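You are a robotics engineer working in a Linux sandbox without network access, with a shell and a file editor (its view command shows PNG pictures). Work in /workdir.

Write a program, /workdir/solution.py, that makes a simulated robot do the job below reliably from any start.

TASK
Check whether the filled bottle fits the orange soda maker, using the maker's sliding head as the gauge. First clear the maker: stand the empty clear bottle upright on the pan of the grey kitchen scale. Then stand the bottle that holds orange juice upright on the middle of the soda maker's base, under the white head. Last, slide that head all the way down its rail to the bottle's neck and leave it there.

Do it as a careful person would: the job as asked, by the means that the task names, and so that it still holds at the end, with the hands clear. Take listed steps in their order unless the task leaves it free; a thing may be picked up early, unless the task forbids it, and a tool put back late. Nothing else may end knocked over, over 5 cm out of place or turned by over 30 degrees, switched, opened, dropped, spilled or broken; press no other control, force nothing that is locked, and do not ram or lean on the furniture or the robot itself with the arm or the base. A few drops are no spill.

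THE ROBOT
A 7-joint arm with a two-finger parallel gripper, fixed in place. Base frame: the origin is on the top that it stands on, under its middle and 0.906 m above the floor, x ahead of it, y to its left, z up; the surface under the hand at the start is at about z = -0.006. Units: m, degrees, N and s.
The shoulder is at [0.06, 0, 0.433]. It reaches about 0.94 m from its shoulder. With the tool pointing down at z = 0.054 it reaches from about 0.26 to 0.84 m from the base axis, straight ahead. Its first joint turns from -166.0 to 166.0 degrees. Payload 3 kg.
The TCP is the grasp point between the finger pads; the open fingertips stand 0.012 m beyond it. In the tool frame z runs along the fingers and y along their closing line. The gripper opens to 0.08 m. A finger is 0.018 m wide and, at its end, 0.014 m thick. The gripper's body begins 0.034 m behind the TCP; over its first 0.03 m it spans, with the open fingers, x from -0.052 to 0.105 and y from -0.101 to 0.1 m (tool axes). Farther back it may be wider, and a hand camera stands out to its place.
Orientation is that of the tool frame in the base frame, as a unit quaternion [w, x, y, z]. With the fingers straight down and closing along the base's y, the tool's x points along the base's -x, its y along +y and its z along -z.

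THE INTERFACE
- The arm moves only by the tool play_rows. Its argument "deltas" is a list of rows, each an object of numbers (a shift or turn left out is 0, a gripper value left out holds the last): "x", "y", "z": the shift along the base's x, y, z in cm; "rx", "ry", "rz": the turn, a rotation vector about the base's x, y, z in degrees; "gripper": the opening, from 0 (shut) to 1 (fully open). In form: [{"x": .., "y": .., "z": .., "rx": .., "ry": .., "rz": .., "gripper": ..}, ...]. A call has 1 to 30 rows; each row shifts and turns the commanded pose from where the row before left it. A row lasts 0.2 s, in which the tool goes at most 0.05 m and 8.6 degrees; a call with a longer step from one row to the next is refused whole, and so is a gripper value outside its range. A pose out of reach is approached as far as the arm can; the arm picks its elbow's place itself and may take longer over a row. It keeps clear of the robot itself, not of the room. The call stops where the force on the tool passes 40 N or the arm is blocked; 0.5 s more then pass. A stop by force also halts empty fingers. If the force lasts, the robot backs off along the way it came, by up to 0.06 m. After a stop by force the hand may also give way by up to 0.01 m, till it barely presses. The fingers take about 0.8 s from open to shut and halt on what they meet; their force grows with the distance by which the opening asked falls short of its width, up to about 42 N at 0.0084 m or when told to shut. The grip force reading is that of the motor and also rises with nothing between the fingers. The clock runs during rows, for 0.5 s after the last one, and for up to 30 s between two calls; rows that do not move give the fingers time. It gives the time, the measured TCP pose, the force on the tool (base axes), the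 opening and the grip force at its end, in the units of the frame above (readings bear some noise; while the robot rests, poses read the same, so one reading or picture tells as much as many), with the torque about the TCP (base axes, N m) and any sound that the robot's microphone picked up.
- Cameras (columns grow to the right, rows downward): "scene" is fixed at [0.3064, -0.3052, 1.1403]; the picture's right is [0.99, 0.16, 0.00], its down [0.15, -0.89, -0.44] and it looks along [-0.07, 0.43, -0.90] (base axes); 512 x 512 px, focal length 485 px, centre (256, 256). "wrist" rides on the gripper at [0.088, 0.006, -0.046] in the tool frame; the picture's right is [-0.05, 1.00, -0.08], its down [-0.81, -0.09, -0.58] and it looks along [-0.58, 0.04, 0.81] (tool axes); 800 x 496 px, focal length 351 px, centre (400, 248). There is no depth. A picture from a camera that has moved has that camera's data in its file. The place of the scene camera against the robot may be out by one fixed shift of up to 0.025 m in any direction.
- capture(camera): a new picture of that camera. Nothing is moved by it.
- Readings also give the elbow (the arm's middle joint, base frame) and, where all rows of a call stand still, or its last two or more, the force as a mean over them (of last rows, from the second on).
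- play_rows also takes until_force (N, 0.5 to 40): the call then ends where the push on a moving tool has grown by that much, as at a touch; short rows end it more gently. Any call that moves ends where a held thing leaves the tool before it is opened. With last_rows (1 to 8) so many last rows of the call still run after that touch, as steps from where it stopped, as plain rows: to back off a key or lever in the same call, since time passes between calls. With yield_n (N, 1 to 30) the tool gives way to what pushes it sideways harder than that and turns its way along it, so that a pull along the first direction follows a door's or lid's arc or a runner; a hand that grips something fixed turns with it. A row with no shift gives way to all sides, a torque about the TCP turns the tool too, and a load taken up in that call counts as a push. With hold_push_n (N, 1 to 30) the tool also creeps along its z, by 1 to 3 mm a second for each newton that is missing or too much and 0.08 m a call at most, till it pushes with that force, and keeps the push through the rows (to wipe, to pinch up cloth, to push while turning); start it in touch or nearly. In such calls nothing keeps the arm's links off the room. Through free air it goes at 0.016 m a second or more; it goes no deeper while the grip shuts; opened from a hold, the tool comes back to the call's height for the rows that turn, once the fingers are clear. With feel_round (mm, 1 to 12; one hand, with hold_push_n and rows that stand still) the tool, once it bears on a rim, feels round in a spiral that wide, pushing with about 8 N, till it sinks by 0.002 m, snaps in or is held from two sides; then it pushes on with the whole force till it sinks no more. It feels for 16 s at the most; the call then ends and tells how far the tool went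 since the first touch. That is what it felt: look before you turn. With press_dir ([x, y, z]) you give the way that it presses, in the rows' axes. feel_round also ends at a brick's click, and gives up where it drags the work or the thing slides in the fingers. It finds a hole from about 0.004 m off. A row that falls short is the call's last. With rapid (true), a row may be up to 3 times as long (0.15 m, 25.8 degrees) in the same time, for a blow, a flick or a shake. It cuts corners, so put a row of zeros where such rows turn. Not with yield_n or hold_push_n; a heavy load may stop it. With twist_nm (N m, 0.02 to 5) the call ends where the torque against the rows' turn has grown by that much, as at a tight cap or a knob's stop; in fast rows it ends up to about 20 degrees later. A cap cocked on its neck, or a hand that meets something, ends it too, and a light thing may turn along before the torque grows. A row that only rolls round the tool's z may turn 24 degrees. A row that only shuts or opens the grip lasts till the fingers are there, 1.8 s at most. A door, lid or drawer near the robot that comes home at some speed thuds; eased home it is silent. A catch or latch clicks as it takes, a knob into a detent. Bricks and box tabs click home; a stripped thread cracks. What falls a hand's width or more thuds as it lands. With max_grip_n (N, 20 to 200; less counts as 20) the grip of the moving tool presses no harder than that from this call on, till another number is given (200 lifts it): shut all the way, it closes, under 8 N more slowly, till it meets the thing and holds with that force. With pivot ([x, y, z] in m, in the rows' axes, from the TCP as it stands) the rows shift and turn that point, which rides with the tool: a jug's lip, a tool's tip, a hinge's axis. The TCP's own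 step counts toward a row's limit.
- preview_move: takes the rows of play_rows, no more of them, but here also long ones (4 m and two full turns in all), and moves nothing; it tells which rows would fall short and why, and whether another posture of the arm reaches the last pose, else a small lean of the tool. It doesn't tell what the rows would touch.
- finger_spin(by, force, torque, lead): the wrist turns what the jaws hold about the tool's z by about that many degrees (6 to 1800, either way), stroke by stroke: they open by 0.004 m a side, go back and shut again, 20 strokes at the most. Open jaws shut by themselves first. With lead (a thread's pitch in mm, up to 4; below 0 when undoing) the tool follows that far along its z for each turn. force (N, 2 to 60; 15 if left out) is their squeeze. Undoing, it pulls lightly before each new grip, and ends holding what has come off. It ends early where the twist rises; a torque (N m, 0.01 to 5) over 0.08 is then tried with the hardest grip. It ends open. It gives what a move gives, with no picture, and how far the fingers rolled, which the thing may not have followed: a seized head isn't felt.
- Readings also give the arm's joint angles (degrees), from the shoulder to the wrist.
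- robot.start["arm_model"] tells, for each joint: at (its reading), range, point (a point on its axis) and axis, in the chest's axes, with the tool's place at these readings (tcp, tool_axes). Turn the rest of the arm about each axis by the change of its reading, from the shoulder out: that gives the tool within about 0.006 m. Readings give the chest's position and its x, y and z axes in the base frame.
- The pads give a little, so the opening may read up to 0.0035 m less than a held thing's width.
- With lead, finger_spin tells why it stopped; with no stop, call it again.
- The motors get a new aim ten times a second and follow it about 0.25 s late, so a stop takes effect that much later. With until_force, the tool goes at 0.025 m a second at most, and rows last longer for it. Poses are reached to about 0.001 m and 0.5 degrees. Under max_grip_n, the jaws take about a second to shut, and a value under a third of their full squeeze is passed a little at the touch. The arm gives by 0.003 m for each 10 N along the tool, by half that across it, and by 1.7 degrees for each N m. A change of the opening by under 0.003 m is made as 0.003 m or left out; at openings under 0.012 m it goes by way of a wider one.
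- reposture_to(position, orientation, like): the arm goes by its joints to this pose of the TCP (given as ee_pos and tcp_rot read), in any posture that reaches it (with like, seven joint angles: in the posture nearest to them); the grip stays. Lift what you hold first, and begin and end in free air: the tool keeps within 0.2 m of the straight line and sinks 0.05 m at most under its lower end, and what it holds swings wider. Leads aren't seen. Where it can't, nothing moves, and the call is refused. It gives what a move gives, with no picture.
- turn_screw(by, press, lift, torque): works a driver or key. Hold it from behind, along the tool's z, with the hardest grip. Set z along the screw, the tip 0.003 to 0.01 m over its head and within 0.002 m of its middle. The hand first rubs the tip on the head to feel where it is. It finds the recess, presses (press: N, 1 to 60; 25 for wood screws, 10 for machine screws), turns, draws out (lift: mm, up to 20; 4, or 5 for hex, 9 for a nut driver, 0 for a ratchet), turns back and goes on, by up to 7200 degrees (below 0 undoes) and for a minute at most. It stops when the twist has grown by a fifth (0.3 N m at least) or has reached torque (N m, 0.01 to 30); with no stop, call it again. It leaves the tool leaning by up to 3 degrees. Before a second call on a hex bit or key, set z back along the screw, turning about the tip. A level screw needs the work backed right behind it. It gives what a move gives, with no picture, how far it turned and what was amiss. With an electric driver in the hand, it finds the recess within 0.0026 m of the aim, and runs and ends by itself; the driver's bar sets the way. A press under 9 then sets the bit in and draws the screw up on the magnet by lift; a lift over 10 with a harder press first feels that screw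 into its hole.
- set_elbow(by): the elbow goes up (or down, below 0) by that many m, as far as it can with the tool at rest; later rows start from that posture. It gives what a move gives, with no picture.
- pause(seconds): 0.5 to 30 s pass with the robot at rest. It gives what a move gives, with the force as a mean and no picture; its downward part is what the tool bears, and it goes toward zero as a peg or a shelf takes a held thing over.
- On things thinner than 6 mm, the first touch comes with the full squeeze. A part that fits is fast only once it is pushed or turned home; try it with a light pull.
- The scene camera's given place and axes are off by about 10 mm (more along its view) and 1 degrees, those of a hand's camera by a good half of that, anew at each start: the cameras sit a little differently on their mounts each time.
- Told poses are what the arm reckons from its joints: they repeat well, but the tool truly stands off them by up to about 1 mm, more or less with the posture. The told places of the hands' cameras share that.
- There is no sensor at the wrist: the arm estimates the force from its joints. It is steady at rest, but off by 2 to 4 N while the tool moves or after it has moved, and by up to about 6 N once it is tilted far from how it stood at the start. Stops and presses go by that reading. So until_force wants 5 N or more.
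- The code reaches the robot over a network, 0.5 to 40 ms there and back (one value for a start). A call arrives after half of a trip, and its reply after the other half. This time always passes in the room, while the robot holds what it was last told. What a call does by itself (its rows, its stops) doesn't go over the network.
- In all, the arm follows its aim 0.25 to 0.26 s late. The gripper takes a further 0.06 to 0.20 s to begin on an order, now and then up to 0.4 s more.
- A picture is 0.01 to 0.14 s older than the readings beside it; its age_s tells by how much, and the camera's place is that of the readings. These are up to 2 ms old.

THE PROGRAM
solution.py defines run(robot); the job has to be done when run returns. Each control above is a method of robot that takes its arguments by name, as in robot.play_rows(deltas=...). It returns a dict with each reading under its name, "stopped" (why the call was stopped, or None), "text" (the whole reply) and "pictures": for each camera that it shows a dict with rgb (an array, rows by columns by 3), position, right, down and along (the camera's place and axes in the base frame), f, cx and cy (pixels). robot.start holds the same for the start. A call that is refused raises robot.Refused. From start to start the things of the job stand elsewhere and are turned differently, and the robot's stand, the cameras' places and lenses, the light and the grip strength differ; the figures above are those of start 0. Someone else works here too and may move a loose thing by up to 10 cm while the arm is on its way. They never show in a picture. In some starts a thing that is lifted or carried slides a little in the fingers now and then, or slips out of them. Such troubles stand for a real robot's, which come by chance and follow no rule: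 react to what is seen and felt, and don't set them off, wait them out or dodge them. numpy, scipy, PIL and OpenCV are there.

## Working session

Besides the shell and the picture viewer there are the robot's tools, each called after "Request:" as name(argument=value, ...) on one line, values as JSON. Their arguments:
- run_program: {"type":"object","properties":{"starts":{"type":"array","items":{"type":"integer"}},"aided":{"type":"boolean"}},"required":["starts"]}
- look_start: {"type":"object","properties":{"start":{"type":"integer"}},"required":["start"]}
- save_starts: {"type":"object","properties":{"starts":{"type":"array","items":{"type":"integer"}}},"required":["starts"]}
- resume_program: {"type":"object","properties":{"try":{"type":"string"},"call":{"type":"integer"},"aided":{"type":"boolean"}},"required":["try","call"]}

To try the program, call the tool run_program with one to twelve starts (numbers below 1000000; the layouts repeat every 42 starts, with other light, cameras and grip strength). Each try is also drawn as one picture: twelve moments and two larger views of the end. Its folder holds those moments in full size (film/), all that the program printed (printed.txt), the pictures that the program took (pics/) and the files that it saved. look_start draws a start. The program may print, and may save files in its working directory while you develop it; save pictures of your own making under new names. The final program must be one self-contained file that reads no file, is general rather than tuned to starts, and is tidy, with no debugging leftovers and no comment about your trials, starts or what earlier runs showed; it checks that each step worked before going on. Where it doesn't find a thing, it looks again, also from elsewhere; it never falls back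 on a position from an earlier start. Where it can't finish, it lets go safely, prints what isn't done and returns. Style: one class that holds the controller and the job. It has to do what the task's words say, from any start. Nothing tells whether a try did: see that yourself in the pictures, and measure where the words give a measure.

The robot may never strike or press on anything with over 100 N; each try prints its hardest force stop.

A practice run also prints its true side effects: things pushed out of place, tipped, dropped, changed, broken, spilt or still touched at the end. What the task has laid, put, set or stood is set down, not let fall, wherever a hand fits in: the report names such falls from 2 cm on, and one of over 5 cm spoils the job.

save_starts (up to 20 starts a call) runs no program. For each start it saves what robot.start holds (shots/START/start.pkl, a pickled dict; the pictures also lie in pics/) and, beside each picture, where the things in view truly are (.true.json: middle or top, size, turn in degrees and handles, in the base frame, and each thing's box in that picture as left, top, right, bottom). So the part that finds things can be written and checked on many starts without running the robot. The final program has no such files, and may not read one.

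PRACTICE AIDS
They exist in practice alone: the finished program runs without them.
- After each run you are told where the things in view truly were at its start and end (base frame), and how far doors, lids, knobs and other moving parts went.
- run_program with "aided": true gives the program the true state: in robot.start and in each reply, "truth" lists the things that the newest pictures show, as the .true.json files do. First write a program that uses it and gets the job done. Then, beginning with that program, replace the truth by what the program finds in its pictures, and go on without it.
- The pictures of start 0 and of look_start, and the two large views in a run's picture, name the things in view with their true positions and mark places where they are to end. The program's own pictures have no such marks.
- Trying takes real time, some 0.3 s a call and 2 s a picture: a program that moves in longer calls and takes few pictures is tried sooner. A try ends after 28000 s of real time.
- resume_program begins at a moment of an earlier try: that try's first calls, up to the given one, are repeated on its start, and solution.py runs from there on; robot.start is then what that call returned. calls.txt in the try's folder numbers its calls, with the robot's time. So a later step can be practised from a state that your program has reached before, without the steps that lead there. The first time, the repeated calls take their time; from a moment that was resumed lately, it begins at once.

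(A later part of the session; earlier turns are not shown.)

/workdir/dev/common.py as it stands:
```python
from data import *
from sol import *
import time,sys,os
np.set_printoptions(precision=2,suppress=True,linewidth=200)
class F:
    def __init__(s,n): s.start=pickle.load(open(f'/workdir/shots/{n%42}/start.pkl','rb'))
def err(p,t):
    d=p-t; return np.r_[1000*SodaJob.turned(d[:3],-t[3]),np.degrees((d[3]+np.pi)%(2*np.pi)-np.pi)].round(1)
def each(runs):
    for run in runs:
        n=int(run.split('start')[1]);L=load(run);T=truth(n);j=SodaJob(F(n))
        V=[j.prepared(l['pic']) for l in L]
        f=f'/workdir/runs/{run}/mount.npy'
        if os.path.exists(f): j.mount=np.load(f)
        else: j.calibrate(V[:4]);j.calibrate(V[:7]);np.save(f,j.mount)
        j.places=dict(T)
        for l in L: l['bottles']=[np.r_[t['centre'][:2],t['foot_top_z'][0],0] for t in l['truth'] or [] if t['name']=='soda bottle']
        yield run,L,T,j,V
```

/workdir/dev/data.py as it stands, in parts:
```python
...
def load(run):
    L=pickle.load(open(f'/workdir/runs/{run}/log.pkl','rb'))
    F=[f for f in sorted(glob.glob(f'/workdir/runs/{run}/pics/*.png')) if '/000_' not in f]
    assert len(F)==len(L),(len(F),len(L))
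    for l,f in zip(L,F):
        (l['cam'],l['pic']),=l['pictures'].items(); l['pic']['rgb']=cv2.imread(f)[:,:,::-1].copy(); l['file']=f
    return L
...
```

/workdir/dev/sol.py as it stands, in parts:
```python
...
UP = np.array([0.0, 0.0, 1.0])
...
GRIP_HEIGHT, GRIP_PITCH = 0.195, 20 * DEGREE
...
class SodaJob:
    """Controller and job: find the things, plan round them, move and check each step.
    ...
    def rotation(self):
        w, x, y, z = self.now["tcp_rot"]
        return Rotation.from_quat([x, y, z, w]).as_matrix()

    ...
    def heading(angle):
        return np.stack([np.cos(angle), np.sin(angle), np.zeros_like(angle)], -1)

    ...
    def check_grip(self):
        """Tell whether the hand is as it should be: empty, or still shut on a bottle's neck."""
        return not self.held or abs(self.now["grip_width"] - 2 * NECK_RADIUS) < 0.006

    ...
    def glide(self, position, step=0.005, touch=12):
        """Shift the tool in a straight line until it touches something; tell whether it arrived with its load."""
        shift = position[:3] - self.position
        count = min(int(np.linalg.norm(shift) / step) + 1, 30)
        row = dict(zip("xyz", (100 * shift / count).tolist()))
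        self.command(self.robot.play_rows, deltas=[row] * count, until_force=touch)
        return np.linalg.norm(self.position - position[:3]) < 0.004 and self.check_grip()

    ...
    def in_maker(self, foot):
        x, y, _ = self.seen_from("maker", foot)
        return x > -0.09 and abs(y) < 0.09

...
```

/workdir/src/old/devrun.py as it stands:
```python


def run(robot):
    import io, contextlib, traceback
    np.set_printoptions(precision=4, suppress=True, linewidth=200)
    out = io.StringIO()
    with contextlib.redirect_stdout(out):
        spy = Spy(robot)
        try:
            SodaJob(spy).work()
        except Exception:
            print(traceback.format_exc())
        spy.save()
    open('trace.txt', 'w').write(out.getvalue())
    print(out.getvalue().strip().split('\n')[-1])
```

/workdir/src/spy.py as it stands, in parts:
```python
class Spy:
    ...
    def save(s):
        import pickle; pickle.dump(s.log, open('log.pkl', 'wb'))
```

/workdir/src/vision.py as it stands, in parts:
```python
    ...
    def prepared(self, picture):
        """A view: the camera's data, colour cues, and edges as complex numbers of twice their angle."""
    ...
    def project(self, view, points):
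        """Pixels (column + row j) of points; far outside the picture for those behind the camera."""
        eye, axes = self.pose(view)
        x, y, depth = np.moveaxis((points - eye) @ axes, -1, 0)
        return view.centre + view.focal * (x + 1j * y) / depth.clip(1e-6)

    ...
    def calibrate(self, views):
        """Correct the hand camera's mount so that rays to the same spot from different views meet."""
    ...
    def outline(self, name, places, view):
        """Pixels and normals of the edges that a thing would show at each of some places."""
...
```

```bash
cd /workdir; cat > src/heldpics.py <<'E'


class Dev(Dev):
    """Practice: a picture after each move with a bottle."""
    def command(self, control, **k):
        super().command(control, **k)
        if .038 < self.now['grip_width'] < .047:
            self.robot.tag = 'held'; self.robot.capture(camera='wrist')
E
cat dev/sol.py src/spy.py src/devrun.py src/heldpics.py > solution.py; cat dev/mont.py dev/data.py
```

```text
import sys,cv2,numpy as np
from data import *
def mont(items,out,cols=2,scale=1):
    I=[cv2.resize(cv2.imread(load(r)[k]['file']),None,fx=scale,fy=scale,interpolation=cv2.INTER_AREA) for r,k in items]
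    while len(I)%cols:I.append(0*I[0])
    cv2.imwrite(out,np.vstack([np.hstack(I[i:i+cols]) for i in range(0,len(I),cols)]))
if __name__=='__main__':
    mont([(a.split(':')[0],int(k)) for a in sys.argv[2:] for k in a.split(':')[1].split(',')],'/workdir/dev/m.png',2,float(sys.argv[1]))
import pickle,glob,cv2,json,numpy as np
def load(run):
    L=pickle.load(open(f'/workdir/runs/{run}/log.pkl','rb'))
    F=[f for f in sorted(glob.glob(f'/workdir/runs/{run}/pics/*.png')) if '/000_' not in f]
    assert len(F)==len(L),(len(F),len(L))
    for l,f in zip(L,F):
        (l['cam'],l['pic']),=l['pictures'].items(); l['pic']['rgb']=cv2.imread(f)[:,:,::-1].copy(); l['file']=f
    return L
def truth(n):
    n%=42
    T=json.load(open(f'/workdir/shots/{n}/pics/000_scene.true.json'))['things']+json.load(open(f'/workdir/shots/{n}/pics/000_wrist.true.json'))['things']
    b=[t for t in T if t['name']=='soda bottle'];e=max(b,key=lambda t:t['centre'][2]);j=min(b,key=lambda t:t['centre'][2]);p=[t for t in T if t['name']=='kitchen scale pan'][0]
    f=lambda t:np.array([*t['centre'][:2],t['foot_top_z'][0],np.radians(t['yaw']+90)])
    return dict(maker=f(e),empty=f(e),juice=f(j),scale=np.array([*p['top'],np.radians(p['yaw']+90)]))
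RUNS=sorted(r.split('/')[-1] for r in glob.glob('/workdir/runs/00[67]*'))
```

Request:
run_program(starts=[26,29,51,22], aided=true)

```text
start 26: the program ran to its end; ended at 244 s after 170 calls; force stops 0; side effects: none; picture: runs/018_start26/film.png
truly, at the start (base frame, m): soda bottle middle [0.537, 0.313, 0.113], turned -91.0 degrees; kitchen scale pan top [0.248, -0.231, 0.012], turned -101.0 degrees; soda bottle middle [0.381, 0.334, 0.097], turned -115.0 degrees; soda maker base top [0.537, 0.313, 0.01], turned -91.0 degrees; soda maker head middle [0.558, 0.313, 0.311], slid to 0.0004 (shut 0.0, open 0.075); citrus press lever middle [0.567, 0.131, 0.306], turned to 59.9 degrees (shut -8.0, open 70.0); soda maker gas button middle [0.662, 0.311, 0.356], slid to -0.0 (shut 0.0, open 0.003); churn crank middle [0.548, -0.095, 0.198], turned to -0.0 degrees (shut 0.0, open 360.0); kitchen window sash middle [0.748, -0.137, 0.478], slid to -0.0 (shut 0.0, open 0.305)
truly, at the end (base frame, m): soda bottle middle [0.248, -0.228, 0.115], turned 144.0 degrees; soda bottle middle [0.533, 0.314, 0.113], turned -121.0 degrees; soda maker head middle [0.558, 0.313, 0.236], slid to 0.075 (shut 0.0, open 0.075); citrus press lever middle [0.567, 0.131, 0.306], turned to 59.9 degrees (shut -8.0, open 70.0); kitchen window sash middle [0.748, -0.137, 0.478], slid to -0.0 (shut 0.0, open 0.305); churn crank middle [0.548, -0.095, 0.198], turned to -0.0 degrees (shut 0.0, open 360.0); soda maker gas button middle [0.662, 0.311, 0.356], slid to -0.0 (shut 0.0, open 0.003)
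truly, parts that move: soda maker head slides from 0 (shut) to 75 (open) mm: 0.4 at the start, 0.4 to 75 on the way, 75 at the end; citrus press lever turns from -8 (shut) to 70 (open) degrees: 59.9 at the start, 59.9 to 59.9 on the way, 59.9 at the end; soda maker gas button slides from 0 (shut) to 3 (open) mm: -0 at the start, -0 to -0 on the way, -0 at the end; churn crank turns from 0 (shut) to 360 (open) degrees: -0 at the start, -0 to -0 on the way, -0 at the end; kitchen window sash slides from 0 (shut) to 305 (open) mm: -0 at the start, -0 to -0 on the way, -0 at the end; stand mixer speed dial turns from 0 (shut) to 120 (open) degrees: 0 at the start, 0 to 0 on the way, 0 at the end; pepper mill crank turns from 0 (shut) to 360 (open) degrees: -0 at the start, -0 to -0 on the way, -0 at the end; stand mixer head turns from 0 (shut) to 50 (open) degrees: -0 at the start, -0 to -0 on the way, -0 at the end
 Done: the juice bottle fits the soda maker.

start 29: the program ran to its end; ended at 249 s after 170 calls; force stops 0; side effects: none; picture: runs/018_start29/film.png
truly, at the start (base frame, m): soda bottle middle [0.436, 0.444, 0.115], turned -76.0 degrees; kitchen scale pan top [0.306, -0.136, 0.014], turned -92.0 degrees; soda bottle middle [0.285, 0.454, 0.099], turned -74.0 degrees; soda maker base top [0.436, 0.444, 0.012], turned -76.0 degrees; soda maker head middle [0.457, 0.449, 0.313], slid to 0.0004 (shut 0.0, open 0.075); stand mixer head middle [0.415, 0.681, 0.281], turned to -0.0 degrees (shut 0.0, open 50.0)
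truly, at the end (base frame, m): soda bottle middle [0.308, -0.129, 0.117], turned 154.0 degrees; kitchen scale pan top [0.306, -0.136, 0.014], turned -92.0 degrees; soda bottle middle [0.434, 0.443, 0.115], turned -104.0 degrees; soda maker base top [0.436, 0.444, 0.012], turned -76.0 degrees; soda maker head middle [0.457, 0.449, 0.238], slid to 0.075 (shut 0.0, open 0.075); kitchen window sash middle [0.758, 0.07, 0.48], slid to -0.0 (shut 0.0, open 0.305); citrus press lever middle [0.523, 0.269, 0.308], turned to 59.9 degrees (shut -8.0, open 70.0); churn crank middle [0.556, 0.072, 0.2], turned to -0.0 degrees (shut 0.0, open 360.0); pepper mill crank middle [0.594, -0.135, 0.15], turned to -0.0 degrees (shut 0.0, open 360.0)
truly, parts that move: soda maker head slides from 0 (shut) to 75 (open) mm: 0.4 at the start, 0.4 to 75 on the way, 75 at the end; stand mixer head turns from 0 (shut) to 50 (open) degrees: -0 at the start, -0 to -0 on the way, -0 at the end; citrus press lever turns from -8 (shut) to 70 (open) degrees: 59.9 at the start, 59.9 to 59.9 on the way, 59.9 at the end; soda maker gas button slides from 0 (shut) to 3 (open) mm: -0 at the start, -0 to -0 on the way, -0 at the end; kitchen window sash slides from 0 (shut) to 305 (open) mm: -0 at the start, -0 to -0 on the way, -0 at the end; churn crank turns from 0 (shut) to 360 (open) degrees: -0 at the start, -0 to -0 on the way, -0 at the end; pepper mill crank turns from 0 (shut) to 360 (open) degrees: -0 at the start, -0 to -0 on the way, -0 at the end; jar sealer door turns from 0 (shut) to 110 (open) degrees: 0 at the start, 0 to 0 on the way, 0 at the end
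 Done: the juice bottle fits the soda maker.

start 51: the program ran to its end; ended at 199 s after 137 calls; force stops 0; side effects: none; picture: runs/018_start51/film.png
truly, at the start (base frame, m): soda bottle middle [0.534, 0.328, 0.119], turned -102.0 degrees; kitchen scale pan top [0.231, -0.233, 0.018], turned -95.0 degrees; soda bottle middle [0.372, 0.199, 0.103], turned 121.0 degrees; soda maker base top [0.534, 0.328, 0.016], turned -102.0 degrees; soda maker head middle [0.555, 0.323, 0.317], slid to 0.0004 (shut 0.0, open 0.075); citrus press lever middle [0.574, 0.124, 0.312], turned to 59.9 degrees (shut -8.0, open 70.0); soda maker gas button middle [0.656, 0.302, 0.363], slid to -0.0 (shut 0.0, open 0.003); kitchen window sash middle [0.739, -0.118, 0.484], slid to -0.0 (shut 0.0, open 0.305); churn crank middle [0.587, -0.12, 0.204], turned to -0.0 degrees (shut 0.0, open 360.0)
truly, at the end (base frame, m): soda bottle middle [0.229, -0.233, 0.121], turned 120.0 degrees; kitchen scale pan top [0.231, -0.233, 0.018], turned -95.0 degrees; soda bottle middle [0.534, 0.329, 0.119], turned 151.0 degrees; soda maker base top [0.534, 0.328, 0.016], turned -102.0 degrees; soda maker head middle [0.555, 0.323, 0.242], slid to 0.075 (shut 0.0, open 0.075); citrus press lever middle [0.574, 0.124, 0.312], turned to 59.9 degrees (shut -8.0, open 70.0); kitchen window sash middle [0.739, -0.118, 0.484], slid to -0.0 (shut 0.0, open 0.305); churn crank middle [0.587, -0.12, 0.204], turned to -0.0 degrees (shut 0.0, open 360.0); soda maker gas button middle [0.656, 0.302, 0.363], slid to -0.0 (shut 0.0, open 0.003)
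truly, parts that move: soda maker head slides from 0 (shut) to 75 (open) mm: 0.4 at the start, 0.4 to 75 on the way, 75 at the end; citrus press lever turns from -8 (shut) to 70 (open) degrees: 59.9 at the start, 59.9 to 59.9 on the way, 59.9 at the end; soda maker gas button slides from 0 (shut) to 3 (open) mm: -0 at the start, -0 to -0 on the way, -0 at the end; kitchen window sash slides from 0 (shut) to 305 (open) mm: -0 at the start, -0 to -0 on the way, -0 at the end; churn crank turns from 0 (shut) to 360 (open) degrees: -0 at the start, -0 to -0 on the way, -0 at the end; pepper mill crank turns from 0 (shut) to 360 (open) degrees: -0 at the start, -0 to -0 on the way, -0 at the end; stand mixer speed dial turns from 0 (shut) to 120 (open) degrees: 0 at the start, 0 to 0 on the way, 0 at the end; stand mixer head turns from 0 (shut) to 50 (open) degrees: -0 at the start, -0 to -0 on the way, -0 at the end
 Done: the juice bottle fits the soda maker.

start 22: the program ran to its end; ended at 243 s after 170 calls; force stops 0; side effects: none; picture: runs/018_start22/film.png
truly, at the start (base frame, m): soda bottle middle [0.475, 0.307, 0.115], turned -92.0 degrees; kitchen scale pan top [0.286, -0.295, 0.014], turned -86.0 degrees; soda bottle middle [0.354, 0.229, 0.099], turned 89.0 degrees; soda maker base top [0.475, 0.307, 0.012], turned -92.0 degrees; soda maker head middle [0.496, 0.306, 0.313], slid to 0.0004 (shut 0.0, open 0.075); kitchen window sash middle [0.77, -0.092, 0.48], slid to -0.0 (shut 0.0, open 0.305); kitchen window lock middle [0.77, -0.092, 0.703], turned to 0.0 degrees (shut 0.0, open 90.0); citrus press lever middle [0.521, 0.096, 0.308], turned to 59.9 degrees (shut -8.0, open 70.0); churn crank middle [0.608, -0.125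, 0.201], turned to -0.0 degrees (shut 0.0, open 360.0)
truly, at the end (base frame, m): soda bottle middle [0.287, -0.282, 0.117], turned 155.0 degrees; kitchen scale pan top [0.286, -0.295, 0.014], turned -86.0 degrees; soda bottle middle [0.467, 0.306, 0.115], turned 109.0 degrees; soda maker head middle [0.496, 0.306, 0.239], slid to 0.075 (shut 0.0, open 0.075); citrus press lever middle [0.521, 0.096, 0.308], turned to 59.9 degrees (shut -8.0, open 70.0); kitchen window sash middle [0.77, -0.092, 0.48], slid to -0.0 (shut 0.0, open 0.305); kitchen window lock middle [0.77, -0.092, 0.703], turned to 0.0 degrees (shut 0.0, open 90.0); soda maker gas button middle [0.599, 0.303, 0.359], slid to -0.0 (shut 0.0, open 0.003); churn crank middle [0.608, -0.125, 0.201], turned to -0.0 degrees (shut 0.0, open 360.0)
truly, parts that move: soda maker head slides from 0 (shut) to 75 (open) mm: 0.4 at the start, 0.4 to 75 on the way, 75 at the end; kitchen window sash slides from 0 (shut) to 305 (open) mm: -0 at the start, -0 to -0 on the way, -0 at the end; kitchen window lock turns from 0 (shut) to 90 (open) degrees: 0 at the start, 0 to 0 on the way, 0 at the end; citrus press lever turns from -8 (shut) to 70 (open) degrees: 59.9 at the start, 59.9 to 59.9 on the way, 59.9 at the end; churn crank turns from 0 (shut) to 360 (open) degrees: -0 at the start, -0 to -0 on the way, -0 at the end; soda maker gas button slides from 0 (shut) to 3 (open) mm: -0 at the start, -0 to -0 on the way, -0 at the end; stand mixer speed dial turns from 0 (shut) to 120 (open) degrees: 0 at the start, 0 to 0 on the way, 0 at the end; stand mixer head turns from 0 (shut) to 50 (open) degrees: -0 at the start, -0 to -0 on the way, -0 at the end
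 Done: the juice bottle fits the soda maker.
```

```bash
cd /workdir/dev; cat > h1.py <<'E'
from data import *
import sys
def held(run):
    L=load(run); out=[]
    for k,l in enumerate(L):
        if l['tag']=='held':
            p=np.array(l['now']['ee_pos'])
            B=[t for t in l['truth'] if t['name']=='soda bottle' and np.linalg.norm((t['centre']-p)[:2])<.04]
            out.append((k,l,p[2]-B[0]['centre'][2]+.103-.195 if B else np.nan))
    return out
if __name__=='__main__':
  for r in sys.argv[1:]:
    print(r,' '.join('%d:%.0f'%(k,s*1e3) for k,l,s in held(r)))
E
python h1.py 018_start26 018_start29 018_start51 018_start22; python slides.py 018; grep SEARCH ../runs/018_start22/trace.txt | cut -c1-130
```

```text
018_start26 9:-2 10:-2 11:-2 12:-2 13:-2 14:-2 15:-2 16:-2 20:-2 21:-2 22:-2 23:-2 24:-2 25:-2 26:-2 27:-3 28:-2 29:-2 30:-2 31:-2 32:-2 33:-2 34:-2 35:-2 36:-2 41:-2 42:-2 43:-1 44:-1 45:-1 46:-2 47:-1 48:-1
018_start29 9:2 10:2 11:2 12:2 13:2 14:2 15:3 16:3 17:3 21:3 22:3 23:3 24:3 25:3 26:2 27:1 28:0 29:2 30:4 31:4 32:4 33:4 34:4 35:4 36:3 41:2 42:2 43:3 44:3 45:3 46:2 47:3 48:3
018_start51 9:3 10:3 11:2 12:3 13:3 14:2 15:1 16:3 17:3 18:3 19:3 20:3 21:3 22:3 23:4 24:3 29:3 30:3 31:3 32:3 33:3 34:3 35:3 36:3 37:3
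018_start22 9:2 10:1 11:2 12:2 13:2 14:2 18:2 19:3 20:2 21:2 22:2 23:1 24:1 25:2 26:2 27:4 28:4 29:4 30:3 31:3 32:4 33:4 34:4 35:4 40:2 41:14 42:13 43:14 44:14 45:14 46:14 47:14
018_start22 g42.6+0.0 T8 | g43.6-0.7 T29 ['t1.2 d0.01 slid3 dg0.0'] | g42.6-0.4 T13 ['t2.7 d0.04 slid13 dg0.0']
018_start26 g43.9+0.0 T10 | g43.9+0.0 T28 | g43.9-0.3 T14
018_start29 g43.7+0.0 T12 ['t6.3 d0.16 slid3 dg0.0'] | g43.7-0.5 T26 ['t1.2 d0.01 slid3 dg0.0'] | g43.7+0.0 T14 ['t2.2 d0.04 slid3 dg0.0']
018_start51 g43.2-0.7 T27 ['t1.2 d0.01 slid3 dg0.0'] | g42.8+0.0 T15 ['t1.1 d0.01 slid3 dg0.0']
   SEARCH maker 4 0.55 [ 0.4703  0.3039  0.011  -0.022 ] [0.52 0.64] err [-4.7 -3.1 -1. ]
   SEARCH maker 7 0.02 [ 0.472   0.305   0.0141 -0.0291] [0.52 0.66] err [-3.  -2.   2.1]
   SEARCH scale 7 0.45 [ 0.2856 -0.2944  0.0161  0.0695] [0.77 0.94] err [-0.4  0.6  2.1]
   SEARCH empty 7 0.03 [ 0.4737  0.3056  0.0141 -0.0291] [0.68 0.  ] err [-1.3 -1.4  2.1]
   SEARCH juice 7 0.5 [ 0.3534  0.2277 -0.0019 -0.0291] [0.69 0.93] err [-0.6 -1.3  2.1]
   SEARCH juice 1 0.012 [ 0.3527  0.2274 -0.0019 -0.0291] [0.67 0.73] err [-1.3 -1.6  2.1]
   SEARCH maker 1 0.012 [ 0.4708  0.3045  0.0141 -0.0295] [0.59 0.45] err [-4.2 -2.5  2.1]
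   SEARCH juice 1 0.012 [ 0.3531  0.2301 -0.0019 -0.0291] [0.7 1. ] err [-0.9  1.1  2.1]
   SEARCH juice 2 0.009 [ 0.3531  0.2293 -0.0019 -0.0291] [0.62 0.85] err [-0.9  0.3  2.1]
   SEARCH juice 1 0.012 [ 0.3519  0.1696 -0.0019  0.    ] [0.68 1.  ] err [-0.1  1.6  2.1]
   SEARCH empty 1 0.012 [ 0.4737  0.3058  0.0141 -0.0291] [0.67 0.  ] err [-1.3 -1.2  2.1]
   SEARCH juice 1 0.012 [ 0.3515  0.1683 -0.0019  0.    ] [0.68 1.  ] err [-0.5  0.3  2.1]
   SEARCH empty 1 0.012 [ 0.4729  0.3085  0.0141 -0.0291] [0.57 0.  ] err [-2.1  1.5  2.1]
   SEARCH empty 2 0.009 [ 0.4735  0.3075  0.0141 -0.0291] [0.53 0.  ] err [-1.5  0.5  2.1]
   SEARCH empty 1 0.012 [ 0.2886 -0.2817  0.0161  0.    ] [0.6 0. ] err [1.6 0.3 2.1]
   SEARCH scale 1 0.012 [ 0.2859 -0.2946  0.0161  0.0713] [0.71 0.92] err [-0.1  0.4  2.1]
   SEARCH empty 1 0.012 [ 0.2877 -0.2815  0.0161  0.    ] [0.5 0. ] err [0.7 0.5 2.1]
   SEARCH juice 1 0.012 [ 0.3505  0.1675 -0.0019  0.    ] [0.74 1.  ] err [-1.5 -0.5  2.1]
   SEARCH maker 1 0.012 [ 0.4709  0.3051  0.0141 -0.0302] [0.83 0.73] err [-4.1 -1.9  2.1]
   SEARCH juice 1 0.012 [ 0.3519  0.1697 -0.0019  0.    ] [0.65 1.  ] err [-0.1  1.7  2.1]
   SEARCH juice 2 0.009 [ 0.3511  0.1691 -0.0019  0.    ] [0.62 1.  ] err [-0.9  1.1  2.1]
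   SEARCH juice 1 0.012 [0.4661 0.3074 0.0141 0.    ] [0.53 1.  ] err [-0.9  1.4  2.1]
   SEARCH maker 3 0.012 [ 0.4716  0.3051  0.0141 -0.0299] [0.58 0.69] err [-3.4 -1.9  2.1]
   SEARCH juice 3 0.012 [0.4666 0.305  0.0141 0.    ] [0.74 0.84] err [-0.4 -1.   2.1]
   SEARCH head 1 0 [ 0.4716  0.3051 -0.0591 -0.0299] [0.57 1.  ] 
   SEARCH scale 1 0.012 [ 0.2862 -0.2945  0.0161  0.0695] [0.72 0.92] err [0.2 0.5 2.1]
   SEARCH empty 1 0.012 [ 0.2881 -0.2812  0.0161  0.    ] [0.5 0. ] err [1.1 0.8 2.1]
```

```bash
cd /workdir/dev; python mont.py 0.8 018_start22:40,41,18,30 018_start26:20,30
```

```text
(no output)
```

View /workdir/dev/m.png

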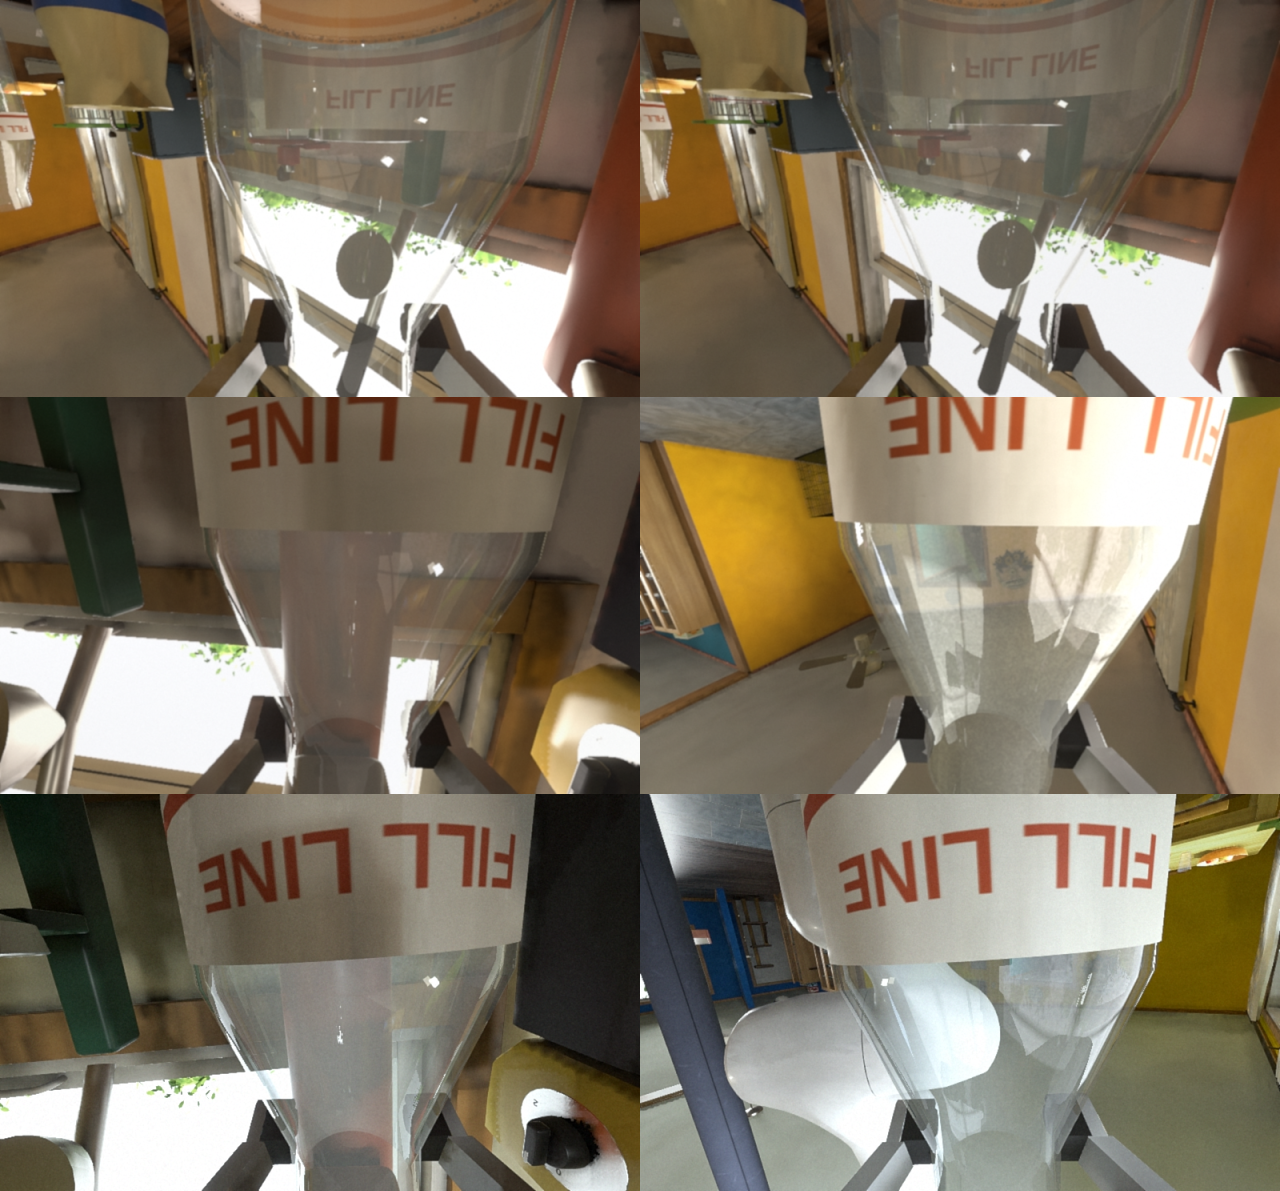

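```bash
cd /workdir/dev; cat > h2.py <<'E'
from common import *
from h1 import held
I=[]
for run,ks in (('018_start22',(40,41,18,30)),('018_start26',(20,43))):
    n=int(run.split('start')[1]);L=load(run);j=SodaJob(F(n))
    V=[j.prepared(l['pic']) for l in L[:7]]; j.calibrate(V[:4]);j.calibrate(V); np.save(f'/workdir/runs/{run}/mount.npy',j.mount)
    for k,l,s in held(run):
        if k in ks:
            v=j.prepared(l['pic']); j.now=l['now']
            p=np.r_[j.position-(GRIP_HEIGHT+s)*UP,0]
            px,_=j.outline('empty',p[None],v); im=v.rgb[:,:,::-1].copy()
            for q in px[0]:
                if abs(q)<3000: cv2.circle(im,(int(q.real),int(q.imag)),2,(0,255,0),-1)
            for z in (.1,.11,.12,.13):
              for q in j.project(v,p[:3]+.04*j.heading(np.arange(0,6.28,.15))+z*UP):
                if abs(q)<3000: cv2.circle(im,(int(q.real),int(q.imag)),2,(255,0,0),-1)
            I.append(cv2.resize(im,None,fx=.8,fy=.8,interpolation=cv2.INTER_AREA))
cv2.imwrite('m.png',np.vstack([np.hstack(I[i:i+2]) for i in range(0,6,2)]))
E
python h2.py
```

```text
(no output)
```

View /workdir/dev/m.png

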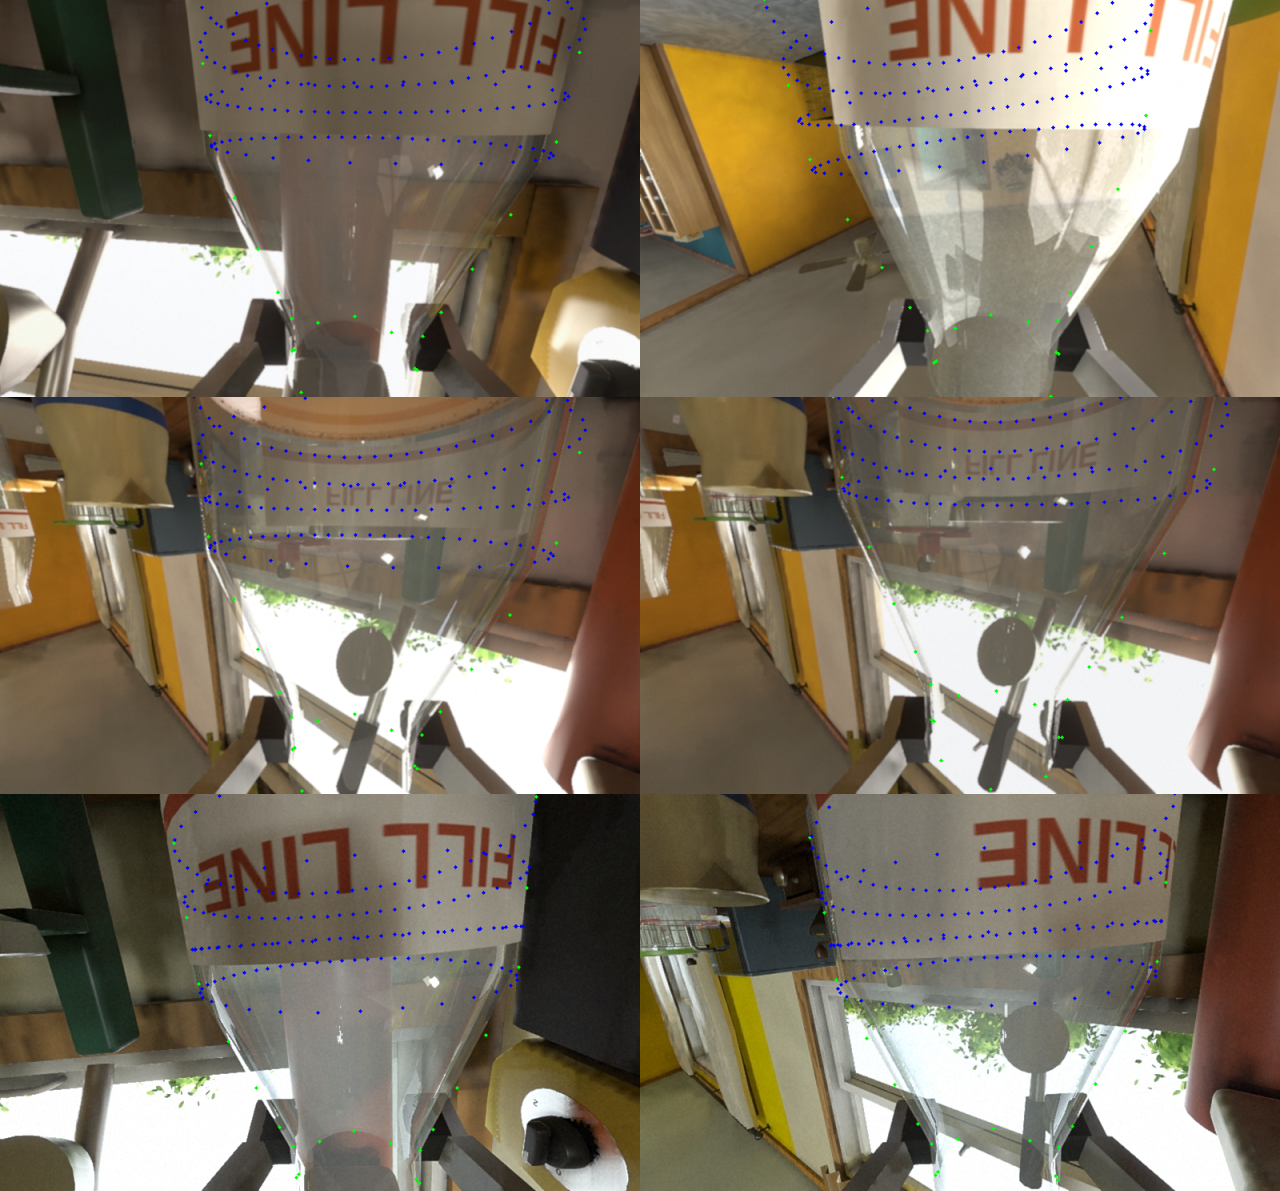

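```bash
cd /workdir; cat > src/heldpics.py <<'E'


class Dev(Dev):
    """Practice: pictures of a bottle held at known heights, and after each move with it."""
    count = 0
    def command(self, control, **k):
        super().command(control, **k)
        if self.held and self.check_grip():
            self.count += 1
            if self.count in (2, 3, 5, 7):
                self.robot.tag = 'held'; self.robot.capture(camera='wrist')
    def jaws(self, opening):
        if opening == 0 and self.rotation[2, 2] > -0.6:
            p = self.position; s = self.random.uniform(0.007, 0.014 if self.in_maker(p) else 0.018)
            self.glide(p + s * UP); super().jaws(0)
            self.robot.tag = 'slid'; self.robot.capture(camera='wrist')
            super().jaws(0.7); self.glide(p); super().jaws(0)
            self.robot.tag = 'ref'; self.robot.capture(camera='wrist'); self.count = 0
        else:
            super().jaws(opening)
    def lower_head(self):
        self.head_down = True
E
cat dev/sol.py src/spy.py src/devrun.py src/heldpics.py > solution.py
```

```text
(no output)
```

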